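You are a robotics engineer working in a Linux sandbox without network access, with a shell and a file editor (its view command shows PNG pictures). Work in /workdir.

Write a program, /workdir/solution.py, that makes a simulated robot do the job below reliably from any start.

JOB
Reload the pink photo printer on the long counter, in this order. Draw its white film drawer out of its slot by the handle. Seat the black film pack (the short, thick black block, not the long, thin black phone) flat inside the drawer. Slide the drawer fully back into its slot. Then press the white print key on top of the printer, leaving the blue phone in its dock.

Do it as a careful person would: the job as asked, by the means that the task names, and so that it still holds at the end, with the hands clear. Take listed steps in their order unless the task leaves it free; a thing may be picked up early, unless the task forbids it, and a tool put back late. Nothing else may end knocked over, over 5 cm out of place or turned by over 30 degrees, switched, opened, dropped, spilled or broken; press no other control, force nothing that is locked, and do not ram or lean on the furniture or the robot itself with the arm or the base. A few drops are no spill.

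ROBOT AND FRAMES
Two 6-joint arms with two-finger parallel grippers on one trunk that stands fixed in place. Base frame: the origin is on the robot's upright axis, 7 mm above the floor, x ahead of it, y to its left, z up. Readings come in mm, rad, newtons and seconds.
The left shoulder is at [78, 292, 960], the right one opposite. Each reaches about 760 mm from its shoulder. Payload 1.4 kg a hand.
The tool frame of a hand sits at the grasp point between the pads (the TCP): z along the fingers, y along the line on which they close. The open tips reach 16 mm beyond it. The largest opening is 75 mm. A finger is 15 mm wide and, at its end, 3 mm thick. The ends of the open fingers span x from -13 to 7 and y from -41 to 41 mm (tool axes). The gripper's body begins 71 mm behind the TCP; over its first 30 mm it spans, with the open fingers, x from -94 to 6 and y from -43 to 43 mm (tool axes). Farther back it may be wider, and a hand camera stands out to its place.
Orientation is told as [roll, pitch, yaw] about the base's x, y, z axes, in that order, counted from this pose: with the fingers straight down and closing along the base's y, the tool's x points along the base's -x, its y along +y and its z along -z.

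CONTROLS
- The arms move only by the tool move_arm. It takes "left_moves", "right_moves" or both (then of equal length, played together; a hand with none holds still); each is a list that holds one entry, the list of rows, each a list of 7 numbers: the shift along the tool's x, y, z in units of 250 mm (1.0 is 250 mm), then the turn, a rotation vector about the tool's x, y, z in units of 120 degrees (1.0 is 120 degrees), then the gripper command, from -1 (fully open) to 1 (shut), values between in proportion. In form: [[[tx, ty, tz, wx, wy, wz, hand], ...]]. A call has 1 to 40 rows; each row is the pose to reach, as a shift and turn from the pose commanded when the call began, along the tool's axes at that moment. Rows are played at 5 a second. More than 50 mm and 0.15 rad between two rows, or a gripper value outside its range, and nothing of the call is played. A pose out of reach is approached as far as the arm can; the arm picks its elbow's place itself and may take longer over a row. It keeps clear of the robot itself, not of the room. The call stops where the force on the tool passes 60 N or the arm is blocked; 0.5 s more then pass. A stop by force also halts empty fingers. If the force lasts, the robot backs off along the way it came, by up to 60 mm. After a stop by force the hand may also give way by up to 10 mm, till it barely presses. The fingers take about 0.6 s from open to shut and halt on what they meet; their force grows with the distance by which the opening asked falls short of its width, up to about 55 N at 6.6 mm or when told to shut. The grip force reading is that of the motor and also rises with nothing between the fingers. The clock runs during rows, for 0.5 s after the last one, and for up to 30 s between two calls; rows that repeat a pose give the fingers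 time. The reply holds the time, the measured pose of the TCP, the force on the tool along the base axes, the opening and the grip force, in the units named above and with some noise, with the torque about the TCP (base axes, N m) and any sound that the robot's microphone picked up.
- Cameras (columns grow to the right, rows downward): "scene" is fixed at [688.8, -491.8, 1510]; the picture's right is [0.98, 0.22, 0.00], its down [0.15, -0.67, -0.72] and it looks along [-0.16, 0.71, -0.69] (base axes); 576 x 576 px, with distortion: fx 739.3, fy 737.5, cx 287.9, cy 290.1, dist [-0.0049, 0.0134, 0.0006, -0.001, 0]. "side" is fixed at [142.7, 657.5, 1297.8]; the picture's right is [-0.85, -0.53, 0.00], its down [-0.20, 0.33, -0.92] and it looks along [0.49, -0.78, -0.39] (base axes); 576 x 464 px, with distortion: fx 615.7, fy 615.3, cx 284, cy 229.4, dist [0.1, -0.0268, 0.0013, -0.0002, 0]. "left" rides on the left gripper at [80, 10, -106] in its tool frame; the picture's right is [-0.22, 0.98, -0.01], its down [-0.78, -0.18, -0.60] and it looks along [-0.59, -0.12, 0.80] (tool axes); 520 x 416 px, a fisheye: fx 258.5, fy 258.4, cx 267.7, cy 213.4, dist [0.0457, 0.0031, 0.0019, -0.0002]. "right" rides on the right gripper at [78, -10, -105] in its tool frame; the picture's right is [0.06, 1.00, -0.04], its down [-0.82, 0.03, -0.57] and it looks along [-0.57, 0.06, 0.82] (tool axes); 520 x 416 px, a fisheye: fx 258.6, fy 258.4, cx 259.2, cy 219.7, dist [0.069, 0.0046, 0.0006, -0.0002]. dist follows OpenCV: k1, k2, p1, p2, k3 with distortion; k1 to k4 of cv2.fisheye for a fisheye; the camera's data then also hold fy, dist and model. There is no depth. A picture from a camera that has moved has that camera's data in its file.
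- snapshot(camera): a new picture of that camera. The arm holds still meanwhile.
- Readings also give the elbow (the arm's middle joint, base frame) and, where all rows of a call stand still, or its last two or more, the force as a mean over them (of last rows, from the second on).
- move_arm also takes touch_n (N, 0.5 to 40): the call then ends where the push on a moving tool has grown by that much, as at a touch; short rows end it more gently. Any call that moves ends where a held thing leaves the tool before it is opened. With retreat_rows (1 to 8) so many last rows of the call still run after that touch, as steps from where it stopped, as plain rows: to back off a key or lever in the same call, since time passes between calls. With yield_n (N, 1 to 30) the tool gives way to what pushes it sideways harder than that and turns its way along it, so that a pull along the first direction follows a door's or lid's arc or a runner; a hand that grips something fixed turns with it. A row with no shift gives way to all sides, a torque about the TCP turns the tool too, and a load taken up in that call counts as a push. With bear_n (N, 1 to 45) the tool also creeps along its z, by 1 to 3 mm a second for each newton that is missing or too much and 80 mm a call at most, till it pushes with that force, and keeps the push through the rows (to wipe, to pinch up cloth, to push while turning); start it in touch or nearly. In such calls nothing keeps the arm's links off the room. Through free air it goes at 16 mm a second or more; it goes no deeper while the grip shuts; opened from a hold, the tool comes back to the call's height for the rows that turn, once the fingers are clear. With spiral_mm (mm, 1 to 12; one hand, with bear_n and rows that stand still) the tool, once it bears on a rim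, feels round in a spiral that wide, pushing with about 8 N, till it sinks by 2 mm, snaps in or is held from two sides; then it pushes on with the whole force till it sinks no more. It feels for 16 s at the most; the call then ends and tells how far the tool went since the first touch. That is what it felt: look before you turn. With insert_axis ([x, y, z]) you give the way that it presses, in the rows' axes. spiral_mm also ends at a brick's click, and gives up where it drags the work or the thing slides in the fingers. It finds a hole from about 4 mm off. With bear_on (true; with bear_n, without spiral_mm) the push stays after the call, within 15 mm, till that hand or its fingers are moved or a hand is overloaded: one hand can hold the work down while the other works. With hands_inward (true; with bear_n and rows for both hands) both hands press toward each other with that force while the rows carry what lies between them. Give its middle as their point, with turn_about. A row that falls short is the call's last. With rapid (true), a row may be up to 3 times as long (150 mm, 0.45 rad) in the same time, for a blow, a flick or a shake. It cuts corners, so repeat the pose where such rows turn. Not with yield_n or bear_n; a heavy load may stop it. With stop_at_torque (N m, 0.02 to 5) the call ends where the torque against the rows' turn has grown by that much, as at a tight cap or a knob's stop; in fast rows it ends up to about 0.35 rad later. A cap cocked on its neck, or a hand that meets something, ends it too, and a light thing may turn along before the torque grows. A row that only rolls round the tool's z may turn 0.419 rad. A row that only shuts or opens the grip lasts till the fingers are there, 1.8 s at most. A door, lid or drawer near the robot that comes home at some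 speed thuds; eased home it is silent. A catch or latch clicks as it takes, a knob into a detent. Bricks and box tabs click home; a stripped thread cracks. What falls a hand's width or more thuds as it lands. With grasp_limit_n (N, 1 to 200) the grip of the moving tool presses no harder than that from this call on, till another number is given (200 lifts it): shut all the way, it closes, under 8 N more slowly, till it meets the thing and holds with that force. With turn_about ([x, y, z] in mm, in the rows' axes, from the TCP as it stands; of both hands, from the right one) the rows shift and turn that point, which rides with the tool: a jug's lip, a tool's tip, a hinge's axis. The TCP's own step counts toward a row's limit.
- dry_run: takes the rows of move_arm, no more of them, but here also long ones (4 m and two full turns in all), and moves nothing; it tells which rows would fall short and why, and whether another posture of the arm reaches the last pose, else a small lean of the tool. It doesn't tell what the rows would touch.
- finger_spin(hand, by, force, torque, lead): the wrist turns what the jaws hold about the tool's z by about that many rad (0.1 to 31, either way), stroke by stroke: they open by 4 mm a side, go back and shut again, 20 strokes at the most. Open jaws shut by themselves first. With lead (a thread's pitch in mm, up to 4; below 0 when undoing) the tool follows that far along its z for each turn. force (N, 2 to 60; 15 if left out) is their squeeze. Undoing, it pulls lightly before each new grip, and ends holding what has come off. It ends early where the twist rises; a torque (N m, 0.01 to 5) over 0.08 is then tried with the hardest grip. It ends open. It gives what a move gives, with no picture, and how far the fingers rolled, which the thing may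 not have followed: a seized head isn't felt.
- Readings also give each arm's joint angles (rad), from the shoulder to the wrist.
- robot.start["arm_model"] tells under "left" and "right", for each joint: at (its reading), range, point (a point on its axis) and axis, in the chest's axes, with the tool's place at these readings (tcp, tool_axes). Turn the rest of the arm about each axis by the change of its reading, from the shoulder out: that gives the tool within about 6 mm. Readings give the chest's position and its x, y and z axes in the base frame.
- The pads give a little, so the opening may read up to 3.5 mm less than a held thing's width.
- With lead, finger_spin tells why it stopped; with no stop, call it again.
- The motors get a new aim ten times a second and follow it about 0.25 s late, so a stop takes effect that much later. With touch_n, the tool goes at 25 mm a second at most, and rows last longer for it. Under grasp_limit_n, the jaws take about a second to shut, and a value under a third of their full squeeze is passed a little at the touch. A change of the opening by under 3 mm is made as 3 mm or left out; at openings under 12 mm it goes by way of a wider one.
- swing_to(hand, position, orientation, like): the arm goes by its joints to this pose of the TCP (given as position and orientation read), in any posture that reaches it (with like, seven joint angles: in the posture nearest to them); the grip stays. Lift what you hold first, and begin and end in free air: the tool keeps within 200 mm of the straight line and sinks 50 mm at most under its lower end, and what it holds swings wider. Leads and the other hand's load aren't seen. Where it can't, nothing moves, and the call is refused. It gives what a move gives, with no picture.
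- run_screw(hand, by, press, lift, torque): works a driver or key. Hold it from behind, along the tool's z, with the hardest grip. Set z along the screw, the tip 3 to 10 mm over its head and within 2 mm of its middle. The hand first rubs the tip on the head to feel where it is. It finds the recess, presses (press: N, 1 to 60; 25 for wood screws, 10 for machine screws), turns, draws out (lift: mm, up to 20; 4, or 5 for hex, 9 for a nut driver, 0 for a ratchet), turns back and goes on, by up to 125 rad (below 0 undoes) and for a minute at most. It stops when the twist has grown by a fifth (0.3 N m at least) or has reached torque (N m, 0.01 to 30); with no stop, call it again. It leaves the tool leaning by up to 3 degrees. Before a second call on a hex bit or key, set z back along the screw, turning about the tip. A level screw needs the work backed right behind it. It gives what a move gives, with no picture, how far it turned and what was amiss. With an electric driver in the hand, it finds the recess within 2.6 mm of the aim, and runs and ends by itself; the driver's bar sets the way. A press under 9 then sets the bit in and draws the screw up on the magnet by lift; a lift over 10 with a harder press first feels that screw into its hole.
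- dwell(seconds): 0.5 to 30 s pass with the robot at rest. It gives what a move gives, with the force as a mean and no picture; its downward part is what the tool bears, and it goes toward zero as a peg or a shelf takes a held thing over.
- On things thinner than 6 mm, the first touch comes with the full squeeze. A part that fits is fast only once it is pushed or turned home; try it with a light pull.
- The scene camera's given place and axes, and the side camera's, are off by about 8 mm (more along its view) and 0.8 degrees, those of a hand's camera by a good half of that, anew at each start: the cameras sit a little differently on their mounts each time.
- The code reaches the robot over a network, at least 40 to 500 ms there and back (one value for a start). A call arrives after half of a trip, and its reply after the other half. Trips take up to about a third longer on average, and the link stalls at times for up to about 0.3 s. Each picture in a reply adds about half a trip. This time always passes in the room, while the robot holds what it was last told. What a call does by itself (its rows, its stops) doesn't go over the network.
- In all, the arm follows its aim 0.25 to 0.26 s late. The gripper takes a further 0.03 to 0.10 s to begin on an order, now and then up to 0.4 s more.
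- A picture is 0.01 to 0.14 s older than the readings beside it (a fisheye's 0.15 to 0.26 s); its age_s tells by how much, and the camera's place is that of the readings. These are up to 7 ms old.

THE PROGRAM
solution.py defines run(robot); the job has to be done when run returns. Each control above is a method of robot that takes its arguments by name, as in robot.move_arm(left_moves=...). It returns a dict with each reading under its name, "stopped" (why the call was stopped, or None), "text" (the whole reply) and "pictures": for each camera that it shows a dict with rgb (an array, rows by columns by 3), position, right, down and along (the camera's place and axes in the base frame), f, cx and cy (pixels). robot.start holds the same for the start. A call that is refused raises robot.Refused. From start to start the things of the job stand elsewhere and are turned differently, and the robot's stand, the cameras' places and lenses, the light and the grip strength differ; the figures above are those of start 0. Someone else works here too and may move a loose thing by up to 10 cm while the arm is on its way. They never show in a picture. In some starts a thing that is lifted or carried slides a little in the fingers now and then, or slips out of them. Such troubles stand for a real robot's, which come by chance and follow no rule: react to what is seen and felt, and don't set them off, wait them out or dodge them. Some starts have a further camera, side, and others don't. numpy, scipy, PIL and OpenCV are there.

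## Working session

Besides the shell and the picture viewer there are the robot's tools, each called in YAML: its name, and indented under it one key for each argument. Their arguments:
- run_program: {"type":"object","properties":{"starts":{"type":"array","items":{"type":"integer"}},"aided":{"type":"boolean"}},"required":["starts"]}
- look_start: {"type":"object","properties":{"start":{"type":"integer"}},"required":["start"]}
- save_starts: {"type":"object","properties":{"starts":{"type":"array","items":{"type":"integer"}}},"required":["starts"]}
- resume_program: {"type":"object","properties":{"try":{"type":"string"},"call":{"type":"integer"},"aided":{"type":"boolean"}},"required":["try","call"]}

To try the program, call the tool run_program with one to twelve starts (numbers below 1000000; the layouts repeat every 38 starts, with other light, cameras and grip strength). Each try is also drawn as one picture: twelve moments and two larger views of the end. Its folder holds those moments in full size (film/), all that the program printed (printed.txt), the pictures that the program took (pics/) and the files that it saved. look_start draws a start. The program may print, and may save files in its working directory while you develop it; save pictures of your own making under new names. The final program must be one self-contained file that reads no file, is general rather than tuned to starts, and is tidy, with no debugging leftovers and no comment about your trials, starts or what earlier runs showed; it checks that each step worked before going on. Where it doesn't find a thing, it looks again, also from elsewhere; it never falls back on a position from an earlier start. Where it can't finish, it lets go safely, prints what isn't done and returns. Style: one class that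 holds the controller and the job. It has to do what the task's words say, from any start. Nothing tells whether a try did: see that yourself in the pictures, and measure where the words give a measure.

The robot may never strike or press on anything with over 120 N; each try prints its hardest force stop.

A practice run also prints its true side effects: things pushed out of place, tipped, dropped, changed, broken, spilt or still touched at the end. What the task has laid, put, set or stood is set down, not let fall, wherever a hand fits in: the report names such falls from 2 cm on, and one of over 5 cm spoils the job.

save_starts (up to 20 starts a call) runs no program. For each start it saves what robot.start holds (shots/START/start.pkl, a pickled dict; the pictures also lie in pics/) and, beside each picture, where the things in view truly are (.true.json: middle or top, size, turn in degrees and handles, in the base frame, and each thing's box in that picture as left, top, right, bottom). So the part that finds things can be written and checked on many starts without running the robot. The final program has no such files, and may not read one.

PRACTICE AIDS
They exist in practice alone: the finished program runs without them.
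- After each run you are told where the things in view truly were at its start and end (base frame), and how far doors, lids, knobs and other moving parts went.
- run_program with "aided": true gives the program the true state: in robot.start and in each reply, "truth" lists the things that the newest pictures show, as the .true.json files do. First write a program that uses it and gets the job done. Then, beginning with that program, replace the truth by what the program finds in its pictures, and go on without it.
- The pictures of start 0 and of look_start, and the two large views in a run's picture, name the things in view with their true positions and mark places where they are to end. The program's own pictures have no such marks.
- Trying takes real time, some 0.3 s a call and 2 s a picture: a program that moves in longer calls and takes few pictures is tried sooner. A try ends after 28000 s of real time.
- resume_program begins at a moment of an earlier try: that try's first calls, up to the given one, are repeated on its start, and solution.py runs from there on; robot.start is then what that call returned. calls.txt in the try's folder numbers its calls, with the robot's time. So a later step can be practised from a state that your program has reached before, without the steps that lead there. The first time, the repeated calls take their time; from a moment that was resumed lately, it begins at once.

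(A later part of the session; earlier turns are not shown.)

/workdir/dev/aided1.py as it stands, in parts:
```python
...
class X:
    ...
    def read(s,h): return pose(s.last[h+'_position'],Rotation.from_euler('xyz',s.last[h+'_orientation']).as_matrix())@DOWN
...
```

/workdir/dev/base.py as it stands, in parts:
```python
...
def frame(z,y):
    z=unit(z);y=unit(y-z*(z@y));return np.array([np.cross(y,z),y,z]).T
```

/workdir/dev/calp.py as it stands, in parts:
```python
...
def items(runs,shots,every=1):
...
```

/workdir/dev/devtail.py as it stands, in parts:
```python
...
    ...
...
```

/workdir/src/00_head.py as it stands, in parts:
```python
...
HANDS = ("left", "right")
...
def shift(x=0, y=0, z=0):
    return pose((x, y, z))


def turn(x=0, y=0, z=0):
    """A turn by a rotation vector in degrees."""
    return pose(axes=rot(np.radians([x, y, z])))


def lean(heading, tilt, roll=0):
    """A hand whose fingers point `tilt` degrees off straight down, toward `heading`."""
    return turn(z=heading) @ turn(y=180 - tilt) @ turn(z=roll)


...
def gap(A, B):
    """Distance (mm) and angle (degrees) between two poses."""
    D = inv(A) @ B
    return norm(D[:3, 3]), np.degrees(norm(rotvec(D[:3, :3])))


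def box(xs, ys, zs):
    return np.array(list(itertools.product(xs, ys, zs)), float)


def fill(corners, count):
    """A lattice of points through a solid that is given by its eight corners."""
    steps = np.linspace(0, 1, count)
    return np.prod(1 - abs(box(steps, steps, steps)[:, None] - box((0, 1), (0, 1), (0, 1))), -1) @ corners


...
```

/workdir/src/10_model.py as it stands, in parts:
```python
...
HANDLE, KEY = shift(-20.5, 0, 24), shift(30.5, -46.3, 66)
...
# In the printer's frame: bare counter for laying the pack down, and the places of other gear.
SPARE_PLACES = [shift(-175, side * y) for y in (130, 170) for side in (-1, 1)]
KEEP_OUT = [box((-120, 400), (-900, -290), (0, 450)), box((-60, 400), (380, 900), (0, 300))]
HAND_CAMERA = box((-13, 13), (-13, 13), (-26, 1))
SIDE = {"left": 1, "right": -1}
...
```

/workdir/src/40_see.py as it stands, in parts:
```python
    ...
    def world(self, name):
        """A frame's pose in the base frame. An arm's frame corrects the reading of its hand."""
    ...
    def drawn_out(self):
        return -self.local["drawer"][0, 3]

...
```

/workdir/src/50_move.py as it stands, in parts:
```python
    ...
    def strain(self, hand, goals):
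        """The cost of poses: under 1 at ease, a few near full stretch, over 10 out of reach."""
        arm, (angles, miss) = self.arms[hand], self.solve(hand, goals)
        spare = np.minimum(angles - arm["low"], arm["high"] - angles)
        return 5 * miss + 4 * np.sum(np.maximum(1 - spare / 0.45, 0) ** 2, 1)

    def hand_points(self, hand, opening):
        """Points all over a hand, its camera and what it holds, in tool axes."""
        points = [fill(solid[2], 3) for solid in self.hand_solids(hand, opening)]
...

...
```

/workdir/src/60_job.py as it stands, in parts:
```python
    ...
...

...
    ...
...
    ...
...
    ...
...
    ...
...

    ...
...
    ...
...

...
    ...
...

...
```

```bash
        points.append(apply(self.local[hand + " camera"], fill(HAND_CAMERA, 3)))
        if self.parent["pack"] == hand:
            points.append(apply(self.local["pack"], fill(PACK, 5)))
        return np.concatenate(points)

    def clearance(self, poses, points, frames=("counter", "printer", "drawer", "pack")):
        """For each pose, how near the points that ride with it come to the frames' solids."""
        points = apply(np.array(poses), points)
        nearest = np.full(points.shape[:-1], 1e3)
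        boxes = [(frame, corners) for frame, _, corners in SOLIDS
                 if frame in frames and self.parent[frame] not in HANDS]
        if "counter" in frames:
            nearest = points[..., 2] - self.world("counter")[2, 3]
            boxes += [("printer", corners) for corners in KEEP_OUT]
        inside = {frame: apply(inv(self.world(frame)), points) for frame in {b[0] for b in boxes}}
        for frame, corners in boxes:
            beyond = np.maximum(corners[0] - inside[frame], inside[frame] - corners[-1])
            nearest = np.minimum(nearest, norm(np.maximum(beyond, 0), axis=-1) + np.minimum(beyond.max(-1), 0))
        return nearest.min(-1)

    def play(self, hand, aims, **options):
        """Send the joints through the aims; returns whether the arm went all the way."""
        before, rows, went = self.reading(hand), [self.commanded[hand]], True
        for T in self.forward(hand, np.array([*aims, aims[-1]]))[0]:
            distance, angle = gap(rows[-1], T)
            rows += list(blend(rows[-1], T, np.linspace(0, 1, int(max(distance / 48, angle / 8)) + 2)[1:]))
        for first in range(1, len(rows), 40):
            steps = inv(rows[first - 1]) @ np.array(rows[first:first + 40])
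            moves = np.c_[steps[:, :3, 3] / 250, rotvec(steps[:, :3, :3]) / np.radians(120),
                          np.full(len(steps), 1 - 2 * self.opening[hand] / OPEN)]
            self.last.update(self.robot.move_arm(**{hand + "_moves": [moves.tolist()]}, **options))
            self.heard += "".join(line for line in self.last["text"].splitlines() if "heard" in line)
            went = not self.last["stopped"] and "as far as the arm can" not in self.last["text"]
            if not went:
                break
        self.commanded[hand], self.aim[hand] = rows[-1], aims[-1]
        if not went:
            self.take_stock(hand)
        distance, angle = gap(before, self.reading(hand))
        way = np.sqrt(distance + 2 * angle)
        self.doubt(hand + " arm", 0.8 + 0.25 * way, 0.15 + 0.035 * way)
        return went

    def take_stock(self, hand):
        """After a call that ended early, make the pose at which the arm stands the commanded one."""
        with contextlib.suppress(self.robot.Refused):
            self.last.update(self.robot.swing_to(
                hand=hand, position=list(self.last[hand + "_position"]),
                orientation=list(self.last[hand + "_orientation"]), like=list(self.last[hand + "_joint angles"])))
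        self.commanded[hand], self.aim[hand] = self.reading(hand), self.joints(hand)

    def follow(self, hand, path, push=(0, 0, 0)):
        """Go through rows of joint angles, aiming ahead by the friction, the load and the push."""
        force = np.add(push, (0, 0, PACK_WEIGHT * (self.parent["pack"] == hand)))
        loads = force @ self.forward(hand, path)[1][:, :3] / STIFFNESS
        lead = np.clip(self.aim[hand] - self.load[hand] - self.joints(hand), -1.3 * FRICTION, 1.3 * FRICTION)
        aims = []
        for angles, step, load in zip(path, np.diff([self.joints(hand), *path], axis=0), loads):
            lead = lead + (np.sign(step) * FRICTION - lead) * np.minimum(abs(step) / 0.006, 1)
            aims.append(angles + lead + load)
        self.load[hand] = loads[-1]
        return self.play(hand, aims)

    def glide(self, hand, goal, pace=8, push=(0, 0, 0)):
        """Move the hand along a straight line."""
        start = self.world(hand)
        return self.follow(hand, self.solve(hand, blend(start, goal, ease(start, goal, pace)))[0], push)

    def trim(self, hand, goal, within=1.8, tries=4):
        """Take out the rest of the position's error with as few joints as will do."""
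        for _ in range(tries):
            error = goal[:3, 3] - self.world(hand)[:3, 3]
            if norm(error) < within:
                return
            error *= min(1, 12 / norm(error))
            angles, options = self.joints(hand), []
            J = self.forward(hand, angles[None])[1][0]
            lead = self.aim[hand] - self.load[hand] - angles
            for used in itertools.product((0, 1), repeat=5):
                A = J * [*used, 0]
                stiff = 80 ** 2 * A[3:].T @ A[3:] + 25 ** 2 * np.eye(6)
                step = np.linalg.solve(A[:3].T @ A[:3] + stiff, A[:3].T @ error)
                slack = np.sign(step) * np.maximum(0.8 * FRICTION - np.sign(step) * lead, 0)
                cost = (norm(error - A[:3] @ step) ** 2 + step @ stiff @ step
                        + norm(0.12 * slack * norm(J[:3], axis=0)) ** 2)
                options.append((cost, step + slack))
            self.play(hand, [self.aim[hand] + min(options, key=lambda option: option[0])[1]] * 2)

    def travel(self, hand, goal):
        """Move the hand through free air, as low as keeps it clear of everything."""
        start, options = self.world(hand), []
        points = self.hand_points(hand, max(self.opening[hand], self.width(hand)))
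        for rise in (None, 0, 30, 60, 100):
            stops = [start, goal]
            if rise is not None:
                height = min(max(start[2, 3], goal[2, 3]), self.world("counter")[2, 3] + 90) + rise
                stops[1:1] = [shift(z=height - T[2, 3]) @ T for T in stops if T[2, 3] < height - 5]
            angles = [self.joints(hand), *self.solve(hand, stops[1:])[0]]
            path = np.concatenate([a + np.outer(ease(A, B, 24), b - a)
                                   for a, b, A, B in zip(angles, angles[1:], stops, stops[1:])])
            poses = self.corrected(hand, self.forward(hand, path)[0])
            wanted = np.min([self.clearance(T, points) + 0.25 * norm(poses[:, :3, 3] - T[:3, 3], axis=1)
                             for T in (start, poses[-1])], 0)
            options.append((np.min(self.clearance(poses, points) - np.minimum(wanted, 25)), path))
            if options[-1][0] > -3:
                break
        self.note("travel", hand, goal[:3, 3], [round(o[0]) for o in options])  #DEV
        return self.follow(hand, max(options, key=lambda option: option[0])[1])

    def steer(self, hand, thing, goal, within=2.5):
        """Bring the hand to goal() by its camera; returns False if the thing isn't where it was."""
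        for _ in range(3):
            distance, angle = gap(self.world(hand), goal())
            if distance > 9 or angle > 3:
                self.glide(hand, goal(), 10)
            self.trim(hand, goal(), within * 0.7)
            if thing not in self.look(hand):
                return False
            if gap(self.world(hand), goal())[0] < within:
                break
        self.note("steer", gap(self.world(hand), goal()))  #DEV
        return gap(self.world(hand), goal())[0] < 10

    def grip(self, hand, opening, **options):
        """Set the fingers, with the arm at ease where it stands."""
        self.opening[hand], self.load[hand] = opening, np.zeros(6)
        self.play(hand, [self.joints(hand)] * (2 if opening else 6), **options)

    def park(self, hand):
        if gap(self.world(hand), PARK[hand])[0] > 40:
            self.travel(hand, PARK[hand])

    def make_room_for(self, hand):
        self.park(HANDS[hand == "left"])

E
cat > src/60_job.py <<'E'
    # ---------------------------------------------------------------- finding things

    def fixed_cameras(self):
        return [camera for camera in ("scene", "side") if camera in self.robot.start["pictures"]]

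    def pictures_all_round(self):
        """Pictures from the fixed cameras and then from the hands, at one place after another."""
        for camera in self.fixed_cameras():
            yield camera, self.snapshot(camera)
        for views in zip(*VIEWS.values()):
            for hand, view in zip(HANDS, views):
                self.make_room_for(hand)
                self.travel(hand, view)
                for camera in (hand, "scene"):
                    yield camera, self.snapshot(camera)

    def find(self, thing, at_hand=()):
        for camera, picture in itertools.chain(at_hand, self.pictures_all_round()):
            if self.sees_printer(camera, picture) and thing == "printer":
                return
            if self.search(camera, picture, thing):
                return
        raise RuntimeError(f"the {thing} is nowhere to be seen")

    def survey(self):
        """Find the printer and the pack, and learn where the hands and their cameras truly are."""
        pictures = {camera: dict(picture) for camera, picture in self.robot.start["pictures"].items()}
        for hand in HANDS:
            self.fit(hand, pictures[hand], (hand,), 0.55)
        for thing in THINGS:
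            self.find(thing, [(camera, pictures[camera]) for camera in self.fixed_cameras()])
        for camera in self.fixed_cameras():
            self.sees_printer(camera, pictures[camera])
        for hand in sorted(HANDS, key=lambda hand: abs(self.reading(hand)[1, 3])):
            self.travel(hand, VIEWS[hand][0])
            picture = self.snapshot(hand)
            self.fit(hand, picture, (hand,), 0.45)
            self.sees_printer(hand, picture)
            self.sees_pack(hand, picture)

    # ---------------------------------------------------------------- planning

    def best(self, options):
        """Of (cost, plan) options the cheapest plan, or None if none can be carried out."""
        cost, plan = min(options, key=lambda option: option[0], default=(np.inf, None))
        self.cost = cost  #DEV
        return plan if cost < 20 else None

    def plan_handle(self):
        """The hand for the drawer, and its pose on the handle in the drawer's frame."""
        options, tilts = [], np.arange(40, 63, 2)
        for hand, side in SIDE.items():
            grips = np.array([HANDLE @ lean(0, tilt, 90 * side) @ turn(y=-12) @ shift(z=-7) for tilt in tilts])
            cost = self.strain(hand, self.world("printer") @ shift(4) @ grips) + ((tilts - 42) / 12) ** 2
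            options += [(c, (hand, grip)) for c, grip in zip(cost, grips)]
        return min(options, key=lambda option: option[0])[1]

    def plan_touch(self, tips, tilts):
        """The hand, and its axes, for reaching the points with shut fingertips."""
        options = []
        for hand, side in SIDE.items():
            x, y = (tips[0] - self.arms[hand]["point"][0])[:2]
            leans = np.array([lean(np.degrees(np.arctan2(y, x)), tilt, 90 * side) for tilt in tilts])
            poses = np.array([shift(*tip) @ leans @ shift(z=-TIP) for tip in tips])
            cost = self.strain(hand, poses.reshape(-1, 4, 4)).reshape(len(tips), -1).max(0)
            room = self.clearance(shift(z=10) @ poses, self.hand_points(hand, 0)).min(0)
            cost += ((tilts - tilts[0]) / 30) ** 2 + np.maximum(5 - room, 0)
            options += [(c, (hand, axes)) for c, axes in zip(cost, leans)]
        self.note("touch", min(o[0] for o in options))  #DEV
        return min(options, key=lambda option: option[0])[1]

    def grip_costs(self, hand, places, grips, opening):
        """The cost of holding the pack at each of the places with each of the grips."""
        poses = np.array(places)[:, None] @ grips
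        cost = self.strain(hand, (shift(z=15) @ poses).reshape(-1, 4, 4)).reshape(poses.shape[:2])
        fair = cost < 20
        if fair.any():
            points = self.hand_points(hand, opening)
            room = np.minimum(self.clearance(poses[fair], points, ("printer", "drawer")),
                              self.clearance(poses[fair], points[points[:, 2] < 0], ("counter",)) - 3)
            cost[fair] += 0.4 * np.maximum(4 - room, 0) ** 2
        return cost

    @staticmethod
    def pack_grips(tilts, offsets, banks=(0,)):
        """Poses of the hand across the pack's width, in the pack's frame, and how awkward each is."""
        grips, costs = [], []
        for tilt, offset, bank in itertools.product(tilts, offsets, banks):
            axes = turn(x=bank) @ lean(0, tilt)
            lowest = apply(axes, box((-8, 7), (-36, 36), [16]))[:, 2].min()
            grips.append(shift(offset, 0, -6.5 - lowest) @ axes)
            costs.append(((tilt - 25) / 30) ** 2 + (offset / 28) ** 4 + (bank / 6) ** 2)
        return np.array(grips), np.array(costs)

    def seat(self, pitch=0):
        """The pack's pose in the open part of the drawer, its far end raised by pitch degrees."""
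        middle = 2 + self.drawn_out() / 2
        return self.world("drawer") @ shift(middle - 46, 0, SEAT_HEIGHT - 9) @ turn(y=-pitch) @ shift(46, 0, 9)

    def plan_loading(self, places):
        """For each place of the pack: the hand, grip and pitch that load it from there, or None."""
        grips, awkward = self.pack_grips(range(22, 55, 4), (-15, -22, -29))
        pitches, options = np.array([0, 4, 8]), [[] for _ in places]
        for hand in HANDS:
            there = self.grip_costs(hand, [self.seat(pitch) for pitch in pitches], grips, 64)
            there += (pitches[:, None] / 6) ** 2
            for flip in (turn(), turn(z=180)):
                here = self.grip_costs(hand, np.array(places) @ flip, grips, OPEN)
                for choice, costs in zip(options, here + there.min(0) + awkward):
                    i = costs.argmin()
                    choice.append((costs[i], (hand, flip, grips[i], pitches[there[:, i].argmin()])))
        return [self.best(choice) for choice in options]

    def plan_transfer(self):
        """The hand, grip and spare place from which the pack can then be loaded, or None."""
        places = [self.world("printer") @ place @ shift(z=9) @ turn(z=heading)
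                  for place in SPARE_PLACES for heading in (-25, 0, 25)]
        places = [place for place, plan in zip(places, self.plan_loading(places)) if plan]
        grips, awkward = self.pack_grips(range(-15, 50, 10), (-25, -12, 0), (-8, 0, 8))
        pack, options = self.world("pack"), []
        for hand in HANDS if places else ():
            there = self.grip_costs(hand, places, grips, OPEN)
            there += np.array([gap(pack, place)[0] / 150 for place in places])[:, None]
            for flip in (turn(), turn(z=180)):
                costs = self.grip_costs(hand, [pack @ flip], grips, OPEN)[0] + there.min(0) + awkward
                i = costs.argmin()
                options.append((costs[i], (hand, flip, grips[i], places[there[:, i].argmin()])))
        return self.best(options)

    def pack_in_the_way(self):
        """Whether the drawer, or the hand that draws it, would run into the pack."""
        hand, grip = self.plan_handle()
        points = np.r_[apply(grip, self.hand_points(hand, AJAR)), fill(box((-24, 0), (-52, 52), (9, 35)), 6)]
        poses = [self.world("printer") @ shift(-x) for x in np.linspace(0, DRAWER_TRAVEL + 5, 8)]
        return self.clearance(poses, points, ("pack",)) < 8

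    # ---------------------------------------------------------------- the pack

    def holds_pack(self, hand):
        return 57 < self.width(hand) < 70

    def pick(self, hand, flip, grip):
        """Take the pack and lift it a little; returns whether it is in the hand."""
        self.local["pack"] = self.local["pack"] @ flip
        self.doubt("pack", (4, 4, 0))
        planned = self.world("pack")
        self.make_room_for(hand)
        self.opening[hand] = OPEN
        self.travel(hand, shift(z=65) @ planned @ shift(-15) @ grip)
        if "pack" not in self.look(hand) or gap(planned, self.world("pack"))[0] > 20:
            return False
        if not self.steer(hand, "pack", lambda: shift(z=27) @ self.world("pack") @ grip):
            return False
        self.glide(hand, self.world("pack") @ grip, 6)
        self.trim(hand, self.world("pack") @ grip, 2.5, 2)
        self.note("at pack", (inv(self.world("pack")) @ self.world(hand))[:3, 3] - grip[:3, 3])  #DEV
        if self.world(hand)[2, 3] - (self.world("pack") @ grip)[2, 3] < 7:
            self.grip(hand, 0, grasp_limit_n=35)
        if self.holds_pack(hand):
            held = inv(self.world(hand)) @ self.world("pack")
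            squared = rot(np.cross(held[:3, 1], (0, 1, 0))) @ held[:3, :3]
            self.put("pack", hand, self.world(hand) @ pose(held[:3, 3] * [1, 0, 1], squared), 1, 1)
        else:
            self.grip(hand, OPEN)
        self.glide(hand, shift(z=28) @ self.world(hand))
        return self.still_held(hand)

    def still_held(self, hand):
        if self.parent["pack"] == hand and not self.holds_pack(hand):
            self.put("pack", "counter", self.lying(self.world("pack"), 9), (10, 10, 0), (0, 0, 8))
        return self.parent["pack"] == hand

    def lying(self, T, height):
        """The pose T laid level at a height over the counter."""
        heading = np.degrees(np.arctan2(T[1, 0], T[0, 0]))
        return shift(*T[:2, 3], self.world("counter")[2, 3] + height) @ turn(z=heading)

    def let_go(self, hand, support, height, opening=OPEN):
        """Open the hand round the pack that rests on its support, and lift the fingers clear."""
        self.put("pack", support, self.lying(self.world("pack"), height), (3, 3, 0), (0, 0, 3))
        self.grip(hand, opening)
        self.glide(hand, shift(z=40) @ self.world(hand), 6)

    def lay_down(self, hand, place):
        self.travel(hand, shift(z=22) @ place @ inv(self.local["pack"]))
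        if self.still_held(hand):
            self.look(hand)
            self.glide(hand, place @ inv(self.local["pack"]), 5)
            self.let_go(hand, "counter", 9)

    def drag(self, target):
        """Slide the pack toward a point, with the fingertips resting on its top."""
        top = self.world("pack")[:3, 3] + [0, 0, 9]
        hand, axes = self.plan_touch([top + [0, 0, 20], np.r_[target[:2], top[2]]], np.arange(20, 61, 4))

        def over(height):
            return shift(*self.world("pack")[:3, 3]) @ shift(z=9 + height) @ axes @ shift(z=-TIP)

        self.make_room_for(hand)
        self.opening[hand] = 0
        self.travel(hand, over(55))
        if "pack" in self.look(hand) and self.steer(hand, "pack", lambda: over(15), 4):
            way = np.r_[target[:2] - self.world("pack")[:2, 3], 0]
            self.glide(hand, over(0), 4)
            self.glide(hand, over(0), push=(0, 0, -3))
            self.glide(hand, shift(*way) @ over(0), 6, unit(way) + (0, 0, -3))
            self.put("pack", "counter", shift(*way) @ self.world("pack"), (10, 10, 0), (0, 0, 8))
            self.grip(hand, 0)
            self.glide(hand, over(55))
        return hand

    def check_on_pack(self, hand):
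        if "pack" not in self.look(hand):
            self.find("pack", [(hand, self.snapshot(hand))])

    def ready_pack(self):
        """Shift the pack till it is out of the drawer's way and can be loaded; returns that plan."""
        for _ in range(6):
            in_the_way = self.drawn_out() < 100 and self.pack_in_the_way()
            present = self.belief()
            self.expect_drawer(DRAWER_TRAVEL - 1, 0)
            loading = None if in_the_way else self.plan_loading([self.world("pack")])[0]
            transfer = None if loading else self.plan_transfer(present)
            self.believe(present)
            self.note("ready", in_the_way, bool(loading), bool(transfer), self.cost)  #DEV
            if loading:
                return loading
            if transfer:
                hand, flip, grip, place = transfer
                if self.pick(hand, flip, grip):
                    self.lay_down(hand, place)
            else:
                places = [self.world("printer") @ place for place in SPARE_PLACES]
                hand = self.drag(min(places, key=lambda place: gap(place, self.world("pack"))[0])[:3, 3])
            self.check_on_pack(hand)
        raise RuntimeError("the pack can't be brought to where it can be loaded")

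    def lower_into_drawer(self, hand, pitch):
        def over(height):
            return shift(z=height) @ self.seat(pitch) @ inv(self.local["pack"])

        self.travel(hand, shift(-12) @ over(42))
        for height in (38, 22, 10):
            if not self.still_held(hand):
                return
            self.steer(hand, "printer", lambda: over(height))
        self.glide(hand, over(0), 4)
        self.let_go(hand, "drawer", SEAT_HEIGHT, 72)

    def seated(self):
        corners = apply(inv(self.world("drawer")) @ self.world("pack"), PACK)
        return bool(np.all(corners.min(0) > (-1, -50, 8)) and np.all(corners.max(0) < (117, 50, RIM_HEIGHT)))

    # ---------------------------------------------------------------- the steps of the job

    def slide_drawer(self, target, within):
        """Move the drawer by its handle till it is seen to be drawn out as far as the target."""
        for _ in range(4):
            if abs(self.drawn_out() - target) < within:
                return
            hand, grip = self.plan_handle()

            def before(distance):
                return self.world("drawer") @ grip @ shift(z=-distance)

            self.make_room_for(hand)
            self.opening[hand] = AJAR
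            self.travel(hand, shift(z=25) @ before(50))
            if "printer" not in self.look(hand) or not self.steer(hand, "printer", lambda: before(22)):
                self.find("printer")
                continue
            self.glide(hand, before(0), 6)
            self.trim(hand, before(0), 2.5, 2)
            self.note("at handle", (inv(before(0)) @ self.world(hand))[:3, 3])  #DEV
            self.grip(hand, 0, grasp_limit_n=200)
            for force in (1.5, 3, 5, 8):
                rest = target - self.drawn_out()
                if not 2.5 < self.width(hand) < 12 or abs(rest) < within * 0.6:
                    break
                inward, start = self.world("printer")[:3, 0], self.world(hand)
                way = -np.sign(rest) * inward
                self.glide(hand, shift(*way * (abs(rest) + 1)) @ start, 7, way * force)
                self.expect_drawer(self.drawn_out() + (start - self.world(hand))[:3, 3] @ inward, 4)
                self.doubt("printer", (3, 3, 0), (0, 0, 1.5))
                self.look(hand)
            self.grip(hand, AJAR - 4)
            self.glide(hand, self.world(hand) @ shift(z=-35))
            self.doubt("drawer", (3, 0, 0))
            if "printer" not in self.look(hand):
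                self.find("printer")
        if abs(self.drawn_out() - target) >= within:
            raise RuntimeError(f"the drawer stays {self.drawn_out():.0f} mm out")

    def open_drawer(self):
        self.ready_pack()
        self.slide_drawer(DRAWER_TRAVEL, 4.5)

    def seat_pack(self):
        for _ in range(8):
            hand, flip, grip, pitch = self.ready_pack()
            self.note("load", hand, grip[:3, 3], np.degrees(np.arccos(-grip[2, 2])), pitch)  #DEV
            if self.pick(hand, flip, grip):
                self.lower_into_drawer(hand, pitch)
            self.check_on_pack(hand)
            if self.seated():
                return
        raise RuntimeError("the pack won't go into the drawer")

    def shut_drawer(self):
        self.slide_drawer(0, 1.5)

    def press_key(self):
        for _ in range(3):
            key = (self.world("printer") @ KEY)[:3, 3]
            hand, axes = self.plan_touch([key, key + [0, 0, 12]], np.arange(40, 80, 2))

            def over(height):
                return shift(*(self.world("printer") @ KEY)[:3, 3]) @ shift(z=height) @ axes @ shift(z=-TIP)

            self.make_room_for(hand)
            self.opening[hand] = 0
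            self.travel(hand, over(30) @ shift(z=-25))
            if "printer" not in self.look(hand) or not self.steer(hand, "printer", lambda: over(12), 3):
                self.find("printer")
                continue
            self.heard = ""
            self.glide(hand, over(2), 3)
            for force in (1, 2.5, 4.5, 7, 10):
                clicked = "click" in self.heard
                self.glide(hand, over(0), 3, (0, 0, -force))
                self.note("key", force, (inv(self.world("printer") @ KEY) @ self.world(hand) @ shift(z=TIP))[:3, 3], self.heard)  #DEV
                if clicked and force > 4:
                    break
            self.glide(hand, over(35) @ shift(z=-10))
            if "click" in self.heard:
                return
        raise RuntimeError("the key didn't click")

    def withdraw(self):
        """Put down what is held and take both hands away."""
        for hand in sorted(HANDS, key=lambda hand: -self.reading(hand)[0, 3]):
            if self.still_held(hand):
                self.lay_down(hand, self.world("printer") @ SPARE_PLACES[hand == "left"] @ shift(z=9))
            self.park(hand)

    def run(self):
        steps = [("find the printer and the pack", self.survey), ("draw out the drawer", self.open_drawer),
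                 ("seat the film pack", self.seat_pack), ("shut the drawer", self.shut_drawer),
                 ("press the print key", self.press_key)]
        try:
            while steps:
                steps[0][1]()
                print("Done:", steps.pop(0)[0])
        except (RuntimeError, self.robot.Refused) as trouble:
            print(f"Not done: {', '.join(name for name, _ in steps)} ({trouble})")
        with contextlib.suppress(self.robot.Refused):
            self.withdraw()


def run(robot):
    Reloader(robot).run()
E
python3 - <<'E'
s=open('/workdir/src/60_job.py').read()
s=s.replace('''    def plan_transfer(self):
        """The hand, grip and spare place from which the pack can then be loaded, or None."""''','''    def plan_transfer(self):
        """The hand, grip and spare place from which the pack can then be loaded, or None."""''')
s=s.replace('''        pitches, options = np.array([0, 4, 8]), [[] for _ in places]
''','''        pitches, options, present = np.array([0, 4, 8]), [[] for _ in places], self.belief()
        self.expect_drawer(DRAWER_TRAVEL - 1, 0)
''')
s=s.replace('''        return [self.best(choice) for choice in options]''','''        self.believe(present)
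        return [self.best(choice) for choice in options]''')
s=s.replace('''            present = self.belief()
            self.expect_drawer(DRAWER_TRAVEL - 1, 0)
            loading =''','''            loading =''').replace('''self.plan_transfer(present)
            self.believe(present)''','self.plan_transfer()')
open('/workdir/src/60_job.py','w').write(s)
s=open('/workdir/src/10_model.py').read()
s=s.replace('SOLIDS = [','PACK = box((-46, 46), (-32, 32), (-9, 9))\nSOLIDS = [').replace('("pack", "black", box((-46, 46), (-32, 32), (-9, 9))),','("pack", "black", PACK),').replace('OPEN, AJAR = 75, 24','OPEN, AJAR, TIP = 75, 24, 15')
open('/workdir/src/10_model.py','w').write(s)
s=open('/workdir/src/00_head.py').read()
s=s.replace('import itertools','import contextlib\nimport itertools')
open('/workdir/src/00_head.py','w').write(s)
E
cat > dev/devtail.py <<'E'

import pickle, re, time, sys, traceback
np.set_printoptions(precision=1, suppress=True, linewidth=220)
def _fmt(a):
    if isinstance(a,(float,np.floating)): return '%.2f'%a if abs(a)<1 else '%.1f'%a
    if isinstance(a,(list,tuple,np.ndarray)): return '['+' '.join(_fmt(x) for x in a)+']'
    return str(a)
class Spy:
    def __init__(s,robot,owner): s.r=robot;s.o=owner;s.start=robot.start;s.Refused=robot.Refused;s.n=0
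    def __getattr__(s,name):
        def f(**k):
            r=getattr(s.r,name)(**k);s.n+=1
            ex=[l for l in r['text'].split('\n') if l and not re.match(r'(time_s|left_|right_|chest|taken|left joints|right joints)',l)]
            if ex or r.get('stopped'): s.o.note('!!',name,r.get('stopped'),ex)
            for t in r.get('truth',[]) or []:
                if 'top' not in t: s.o.T[t['name']]=t
            for p in r['pictures'].values(): p['n']=s.n
            return r
        return f
class Dev(Reloader):
    def __init__(s,robot):
        s.lines=[];s.fits=[];s.pics={};s.T={};s.cost=0;s.insearch=False
        super().__init__(Spy(robot,s))
    def note(s,*a): s.lines.append('%d %.0fs '%(s.robot.n,s.last['time_s'])+' '.join(_fmt(x) for x in a))
    def state(s):
        P=s.world('printer');K=inv(s.world('drawer' if s.parent['pack']=='drawer' else 'printer'))@s.world('pack')
        return 'P',np.r_[P[:3,3],np.degrees(rotvec(P[:3,:3])[2])],'out',s.drawn_out(),'K',s.parent['pack'],K[:3,3],Rotation.from_matrix(K[:3,:3]).as_euler('xyz',degrees=True).round(1)
    def search(s,*a):
        s.insearch=True;r=super().search(*a);s.insearch=False;s.keep(a[0],a[1],THINGS[a[2]][0],s.belief(),float(r));s.note('  found',r,*s.state());return r
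    def keep(s,camera,picture,frames,b,m):
        key=(picture.get('n',0),camera)
        if key not in s.pics: s.pics[key]={k:(cv2.imencode('.png',v)[1] if k=='rgb' else v) for k,v in picture.items() if isinstance(k,str)}
        s.fits.append(dict(key=key,frames=frames,prior=b,post=s.belief(),merit=m,last={k:v for k,v in s.last.items() if k not in('pictures','truth')},T=dict(s.T)))
    def fit(s,camera,picture,frames,least=.5):
        b=s.belief();m=super().fit(camera,picture,frames,least)
        if not s.insearch:
            s.keep(camera,picture,frames,b,m)
            if s.dev:
                st=s.state()
                s.note('  fit',camera,frames[0],'OK' if m else 'NO',s.dev[0]['merit'],len(s.dev[0]['w']),*(st[4:] if frames[0]=='pack' else st[:4] if frames[0]=='printer' else ()),*(('arm',s.local[camera+' arm'][:3,3]) if camera in HANDS and frames[0]=='printer' else ()))
        return m
    def glide(s,h,G,*a,**k):
        r=super().glide(h,G,*a,**k);s.note('    glide',h,G[:3,3],'err',s.world(h)[:3,3]-G[:3,3],gap(s.world(h),G)[1],'q',s.joints(h)[2],'w',s.width(h));return r
    def trim(s,h,G,*a,**k):
        n=s.robot.n;r=super().trim(h,G,*a,**k)
        if s.robot.n>n: s.note('    trim',s.robot.n-n,'err',s.world(h)[:3,3]-G[:3,3],gap(s.world(h),G)[1])
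        return r
    def grip(s,h,*a,**k):
        p=s.world(h)[:3,3];super().grip(h,*a,**k);s.note('    grip',h,a[0],'w',s.width(h),'moved',s.world(h)[:3,3]-p)
def run(robot):
    d=Dev(robot);t=time.process_time()
    try: d.run()
    except Exception: print(traceback.format_exc()[-900:])
    print('calls',d.robot.n,'pics',len(d.pics),'cpu %.0f'%(time.process_time()-t),' '.join(_fmt(x) for x in d.state()))
    open('notes.txt','w').write('\n'.join(d.lines)+'\n')
    pickle.dump(dict(start=robot.start,fits=d.fits,pics=d.pics),open('log.pkl','wb'))
E
cat > dev/build.py <<'E'
import sys,glob
def source(dev=True):
    s=''.join(open(f).read() for f in sorted(glob.glob('/workdir/src/*.py')))
    if dev: return s+open('/workdir/dev/devtail.py').read()
    return ''.join(l for l in s.splitlines(True) if not l.rstrip().endswith('#DEV')).replace(', raw=False','')
if __name__=='__main__':
    open('/workdir/solution.py','w').write(source('final' not in sys.argv))
E
python3 - <<'E'
s=open('/workdir/dev/vis.py').read()
a=s.index("src=''.join");b=s.index('np.set_printoptions')
s=s[:a]+'''from build import source
exec(source())
def V(start):
    class R: Refused=KeyError
    R.start=start
    v=Dev(R);v.keep=lambda *a:None
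    return v
'''+s[b:]
open('/workdir/dev/vis.py','w').write(s)
E
cd dev && cat > tplan.py <<'E'
from vis import *
from multiprocessing import Pool
def job(i):
    st,T=shot(i);v=V(st);P,s=tprinter(T);t=time.time()
    v.put('counter',None,shift(z=P[2,3]),0,0);v.put('printer','counter',P,0,0);v.put('drawer','printer',P,0,0);v.put('pack','counter',tpack(T),0,0)
    tl=lambda g:round(np.degrees(np.arctan2(g[0,2],-g[2,2])))
    h,g=v.plan_handle();K=inv(P)@tpack(T);o=[i,P[:2,3].round(),'K',K[:2,3].round(),round(np.degrees(rotvec(K[:3,:3])[2])),'handle',h[0],tl(g),'way',v.pack_in_the_way()]
    l=v.plan_loading([v.world('pack')])[0];o+=['load %.1f'%v.cost]
    if l:o+=[l[0][0],tl(l[2]),l[2][0,3],l[3]]
    t1=time.time()-t
    l=v.plan_transfer();o+=['transfer %.1f'%v.cost]
    if l:o+=[l[0][0],tl(l[2]),l[2][0,3],round(l[2][2,1]*57),(inv(P)@l[3])[:2,3]]
    key=(P@KEY)[:3,3];h,a=v.plan_touch([key,key+[0,0,12]],np.arange(40,80,2));o+=['key',h[0],round(np.degrees(np.arccos(-a[2,2]))),v.lines[-1].split()[-1],'t %.1f %.1f'%(t1,time.time()-t)]
    return ' '.join(map(str,o))
if __name__=='__main__':
    print('\n'.join(Pool(2).map(job,range(20))))
E
python3 tplan.py
```

```text
0 [723.  92.] K [-134.  -14.] 74 handle l 44 way [False False False  True  True  True  True  True] load 46.2 transfer 3.3 r 45 -12.0 -8 [-175. -130.] key l 62 0.56 t 0.1 0.8
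1 [693.  96.] K [-87. -86.] -73 handle l 42 way [False False  True  True  True  True  True  True] load 6.1 l 50 -22.0 0 transfer 1.4 l 45 -12.0 0 [-175. -130.] key l 52 0.31 t 0.1 1.0
2 [728.  99.] K [ -53. -195.] 4 handle l 44 way [False False False False False False False False] load 118.8 transfer 1.3 r 45 -12.0 0 [-175. -170.] key l 62 0.63 t 0.1 0.8
3 [700.  73.] K [-154. -100.] -87 handle l 42 way [False False False False False False  True  True] load 0.8 l 46 -15.0 0 transfer 0.7 l 45 0.0 0 [-175. -130.] key l 56 0.41 t 0.1 1.0
4 [740.  36.] K [-186. -197.] 76 handle l 56 way [False False False False False False False False] load 4.7 r 50 -22.0 8 transfer 0.2 r 25 0.0 0 [-175. -170.] key r 76 1.8 t 0.1 0.9
5 [701. -11.] K [-80. -18.] 53 handle l 50 way [ True  True  True  True  True  True  True  True] load 11.4 r 50 -29.0 0 transfer 1.4 r 45 0.0 0 [-175. -130.] key r 52 0.27 t 0.1 0.9
6 [740.  -7.] K [-186.    4.] 67 handle r 60 way [False False  True  True  True  True  True  True] load 1.7 r 50 -22.0 4 transfer 1.0 r 35 0.0 0 [-175. -130.] key r 68 0.90 t 0.1 0.9
7 [732. -46.] K [-149. -195.] 65 handle r 56 way [False False False False False False False False] load 3.5 r 46 -22.0 4 transfer 0.2 r 25 0.0 0 [-175. -170.] key r 58 0.42 t 0.1 0.9
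8 [730.  97.] K [-204. -240.] -18 handle l 46 way [False False False False False False False False] load 1.0 l 50 -15.0 0 transfer 0.5 r 25 0.0 0 [-175. -170.] key l 64 0.69 t 0.1 0.8
9 [720. 104.] K [ -69. -194.] 16 handle l 42 way [False False False False False False False False] load 88.4 transfer 1.2 r 45 0.0 0 [-175. -170.] key l 60 0.48 t 0.1 0.9
10 [720.  25.] K [-224.  -47.] 0 handle l 50 way [False False False False False False False False] load 1.0 l 46 -15.0 4 transfer 0.6 r 25 0.0 0 [-175. -130.] key r 62 0.56 t 0.1 0.9
11 [725.  63.] K [-114. -199.] -58 handle l 46 way [False False False False False False False False] load 3.0 l 50 -29.0 0 transfer 3.8 r 45 0.0 8 [-175. -170.] key l 66 0.80 t 0.1 0.8
12 [729. -30.] K [-184.   31.] 75 handle r 56 way [False False False  True  True  True  True  True] load 1.4 r 50 -15.0 4 transfer 1.2 r 35 0.0 0 [-175. -130.] key r 58 0.42 t 0.1 0.8
13 [713.  84.] K [-138. -181.] -24 handle l 44 way [False False False False False False False False] load 0.9 l 50 -15.0 0 transfer 0.4 r 35 0.0 0 [-175. -170.] key l 60 0.49 t 0.1 0.8
14 [742.  61.] K [-185. -165.] -1 handle l 52 way [False False False False False False False False] load 1.0 l 46 -15.0 4 transfer 0.1 r 25 0.0 0 [-175. -170.] key l 74 1.7 t 0.1 0.8
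15 [705. 150.] K [-170. -106.] -45 handle l 42 way [False False False False False False False False] load 0.6 l 30 -15.0 4 transfer 0.2 l 25 -12.0 0 [-175. -130.] key l 52 0.27 t 0.1 0.9
16 [731.  68.] K [-80. -48.] 83 handle l 48 way [ True  True  True  True  True  True  True  True] load 190.5 transfer 122.3 key l 68 0.93 t 0.1 0.8
17 [714.  39.] K [ -85. -146.] -68 handle l 48 way [False False False False False False False False] load 58.6 transfer 128.0 key r 64 0.74 t 0.1 0.9
18 [720. 162.] K [-118.  -16.] 17 handle l 42 way [False False  True  True  True  True  True  True] load 0.9 l 34 -22.0 4 transfer 1.0 l 35 0.0 0 [-175. -130.] key l 54 0.34 t 0.1 0.9
19 [715.   7.] K [-176.    3.] -71 handle l 50 way [False False False False  True  True  True  True] load 1.0 l 46 -15.0 4 transfer 0.9 l 25 -12.0 0 [-175.  130.] key r 58 0.43 t 0.1 0.9
```

```bash
cd /workdir && python3 - <<'E'
s=open('src/60_job.py').read()
a=s.index('    def best(self');b=s.index('    def plan_touch')
s=s[:a]+'''    def plan_handle(self):
        """The hand for the drawer, and its pose on the handle in the drawer's frame."""
        options, angles = [], np.array(list(itertools.product(range(40, 63, 2), (12, 19, 26))))
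        for hand, side in SIDE.items():
            grips = np.array([HANDLE @ lean(0, tilt, 90 * side) @ turn(y=-swing) @ shift(z=-7)
                              for tilt, swing in angles])
            cost = self.strain(hand, self.world("printer") @ shift(4) @ grips)
            cost += np.sum(((angles - (44, 15)) / (12, 20)) ** 2, 1)
            options += [(c, hand, grip) for c, grip in zip(cost, grips)]
        return cheapest(options)[1:]

'''+s[b:]
s=s.replace('''            options += [(c, (hand, axes)) for c, axes in zip(cost, leans)]''','''            options += [(c, hand, axes) for c, axes in zip(cost, leans)]''')
s=s.replace('''        return min(options, key=lambda option: option[0])[1]

    def grip_costs''','''        return cheapest(options)[1:]

    def grip_costs''')
s=s.replace('''the hand, grip and pitch that load it from there, or None."""''','''the cost, hand, end, grip and pitch of loading it from there."""''')
s=s.replace('''choice.append((costs[i], (hand, flip, grips[i], pitches[there[:, i].argmin()])))''','''choice.append((costs[i], hand, flip, grips[i], pitches[there[:, i].argmin()]))''')
s=s.replace('[self.best(choice) for choice in options]','[cheapest(choice) for choice in options]')
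a=s.index('    def plan_transfer');b=s.index('    def pack_in_the_way')
s=s[:a]+'''    def plan_transfer(self, places, drawbacks):
        """The cost, hand, end, grip and place of carrying the pack to one of the places."""
        grips, awkward = self.pack_grips(range(-15, 50, 10), (-25, -12, 0), (-8, 0, 8))
        pack, options = self.world("pack"), []
        drawbacks = drawbacks + [gap(pack, place)[0] / 150 for place in places]
        for hand in HANDS:
            there = self.grip_costs(hand, places, grips, OPEN) + drawbacks[:, None]
            for flip in (turn(), turn(z=180)):
                costs = self.grip_costs(hand, [pack @ flip], grips, OPEN)[0] + there.min(0) + awkward
                i = costs.argmin()
                options.append((costs[i], hand, flip, grips[i], places[there[:, i].argmin()]))
        return cheapest(options)

'''+s[b:]
s=s.replace('return self.clearance(poses, points, ("pack",)) < 8','return self.clearance(poses, points, ("pack",)).min() < 8')
a=s.index('''            in_the_way = self.drawn_out() < 100''');b=s.index('''            self.check_on_pack(hand)
        raise RuntimeError("the pack can't''')
s=s[:a]+'''            pack = self.world("pack")
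            places = [self.world("printer") @ place for place in SPARE_PLACES]
            loading, *others = self.plan_loading([pack, *places])
            costs = np.array([plan[0] for plan in others])
            self.note("ready", loading[0], costs.min(), self.pack_in_the_way())  #DEV
            if loading[0] < costs.min() + 3 and (self.drawn_out() > 100 or not self.pack_in_the_way()):
                return loading[1:]
            cost, hand, flip, grip, place = self.plan_transfer(places, costs - costs.min())
            self.note("transfer", cost, hand, grip[:3, 3], np.degrees(np.arccos(-grip[2, 2])))  #DEV
            if cost > 8:
                hand = self.drag(min(places, key=lambda place: gap(place, pack)[0])[:3, 3])
            elif self.pick(hand, flip, grip):
                self.lay_down(hand, place)
'''+s[b:]
s=s.replace('SPARE_PLACES[hand == "left"] @ shift(z=9))','SPARE_PLACES[hand == "left"])')
open('src/60_job.py','w').write(s)
s=open('src/10_model.py').read()
s=s.replace('SPARE_PLACES = [shift(-175, side * y) for y in (130, 170) for side in (-1, 1)]','SPARE_PLACES = [shift(-175, y, 9) @ turn(z=heading) for heading in (0, -25, 25) for y in (-130, 130, -170, 170)]')
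open('src/10_model.py','w').write(s)
s=open('src/00_head.py').read()
s=s.replace('def box(xs','''def cheapest(options):
    """Of tuples that begin with a cost, the one with the least."""
    return min(options, key=lambda option: option[0])


def box(xs''')
open('src/00_head.py','w').write(s)
s=open('src/50_move.py').read()
s=s.replace('min(options, key=lambda option: option[0])[1]] * 2','cheapest(options)[1]] * 2').replace('fill(solid[2], 3)','fill(solid[2], 4)').replace('fill(HAND_CAMERA, 3)','fill(HAND_CAMERA, 4)')
open('src/50_move.py','w').write(s)
E
python3 dev/build.py
```

```text
(no output)
```

run_program:
  starts: [14,0]

```text
start 14: the program ran to its end; ended at 144 s after 82 calls; force stops 0; side effects: none; picture: runs/008_start14/film.png
truly, at the start (base frame, mm): film drawer middle [797.0, 59.0, 808.0], slid to 0.0 (shut 0.0, open 110.0); film pack middle [552.0, -99.0, 800.0], turned -93.0 degrees; photo printer print key middle [772.0, 14.0, 854.0], slid to -0.0 (shut 0.0, open 3.0)
truly, at the end (base frame, mm): film drawer middle [687.0, 63.0, 808.0], slid to 110.0 (shut 0.0, open 110.0); film pack middle [687.0, 62.0, 813.0], turned -92.0 degrees; film drawer top [691.0, 62.0, 804.0], turned -92.0 degrees; photo printer print key middle [772.0, 14.0, 854.0], slid to -0.0 (shut 0.0, open 3.0); card pouch middle [579.0, -504.0, 791.0], turned 74.0 degrees; mobile phone middle [593.0, -348.0, 795.0], turned 86.0 degrees; trip form middle [617.0, 482.0, 791.0], its own corners [[689.0, 589.0, 791.0], [542.0, 586.0, 791.0], [545.0, 376.0, 791.0], [693.0, 379.0, 791.0]], 100% lying open; card pouch middle [537.0, -660.0, 791.0], turned 81.0 degrees
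truly, parts that move: film drawer slides from 0 (shut) to 110 (open) mm: 0 at the start, 0 to 110 on the way, 110 at the end; photo printer print key slides from 0 (shut) to 3 (open) mm: -0 at the start, -0 to -0 on the way, -0 at the end; second counter top drawer slides from 0 (shut) to 448 (open) mm: 38 at the start, 38 to 38 on the way, 38 at the end; printer bed slides from -50 (shut) to 65 (open) mm: 0 at the start, 0 to 0 on the way, 0 at the end
Done: find the printer and the pack
Done: draw out the drawer
Not done: seat the film pack, shut the drawer, press the print key (the pack is nowhere to be seen)
calls 82 pics 36 cpu 15 P [745.9 54.8 793.4 -2.3] out 110.2 K drawer [57.3 0.03 22.0] [0.00 -0.00 0.20]

start 0: the program ran to its end; ended at 206 s after 101 calls; force stops 0; side effects: none; picture: runs/008_start0/film.png
truly, at the start (base frame, mm): film drawer middle [778.0, 96.0, 810.0], slid to 0.0 (shut 0.0, open 110.0); film pack middle [590.0, 70.0, 802.0], turned -13.0 degrees; photo printer print key middle [757.0, 48.0, 857.0], slid to -0.0 (shut 0.0, open 3.0)
truly, at the end (base frame, mm): film drawer middle [668.0, 90.0, 810.0], slid to 109.8 (shut 0.0, open 110.0); film pack middle [673.0, 91.0, 815.0], turned -88.0 degrees; film drawer top [672.0, 90.0, 806.0], turned -87.0 degrees; photo printer print key middle [757.0, 49.0, 857.0], slid to -0.0 (shut 0.0, open 3.0); trip form middle [563.0, 502.0, 793.0], its own corners [[626.0, 614.0, 793.0], [479.0, 599.0, 793.0], [500.0, 390.0, 793.0], [647.0, 405.0, 794.0]], 100% lying open; card pouch middle [590.0, -458.0, 793.0], turned 94.0 degrees; mobile phone middle [605.0, -346.0, 798.0], turned 94.0 degrees; card pouch middle [598.0, -588.0, 793.0], turned 94.0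 degrees
truly, parts that move: film drawer slides from 0 (shut) to 110 (open) mm: 0 at the start, 0 to 110 on the way, 109.8 at the end; photo printer print key slides from 0 (shut) to 3 (open) mm: -0 at the start, -0 to -0 on the way, -0 at the end; printer bed slides from -50 (shut) to 65 (open) mm: 0 at the start, 0 to 0 on the way, 0 at the end; second counter top drawer slides from 0 (shut) to 448 (open) mm: 0 at the start, 0 to 0 on the way, 0 at the end
Done: find the printer and the pack
Done: draw out the drawer
Not done: seat the film pack, shut the drawer, press the print key (the pack is nowhere to be seen)
calls 101 pics 43 cpu 23 P [719.0 92.4 799.6 2.8] out 109.4 K drawer [58.4 -0.12 22.0] [0.00 0.00 0.10]
```

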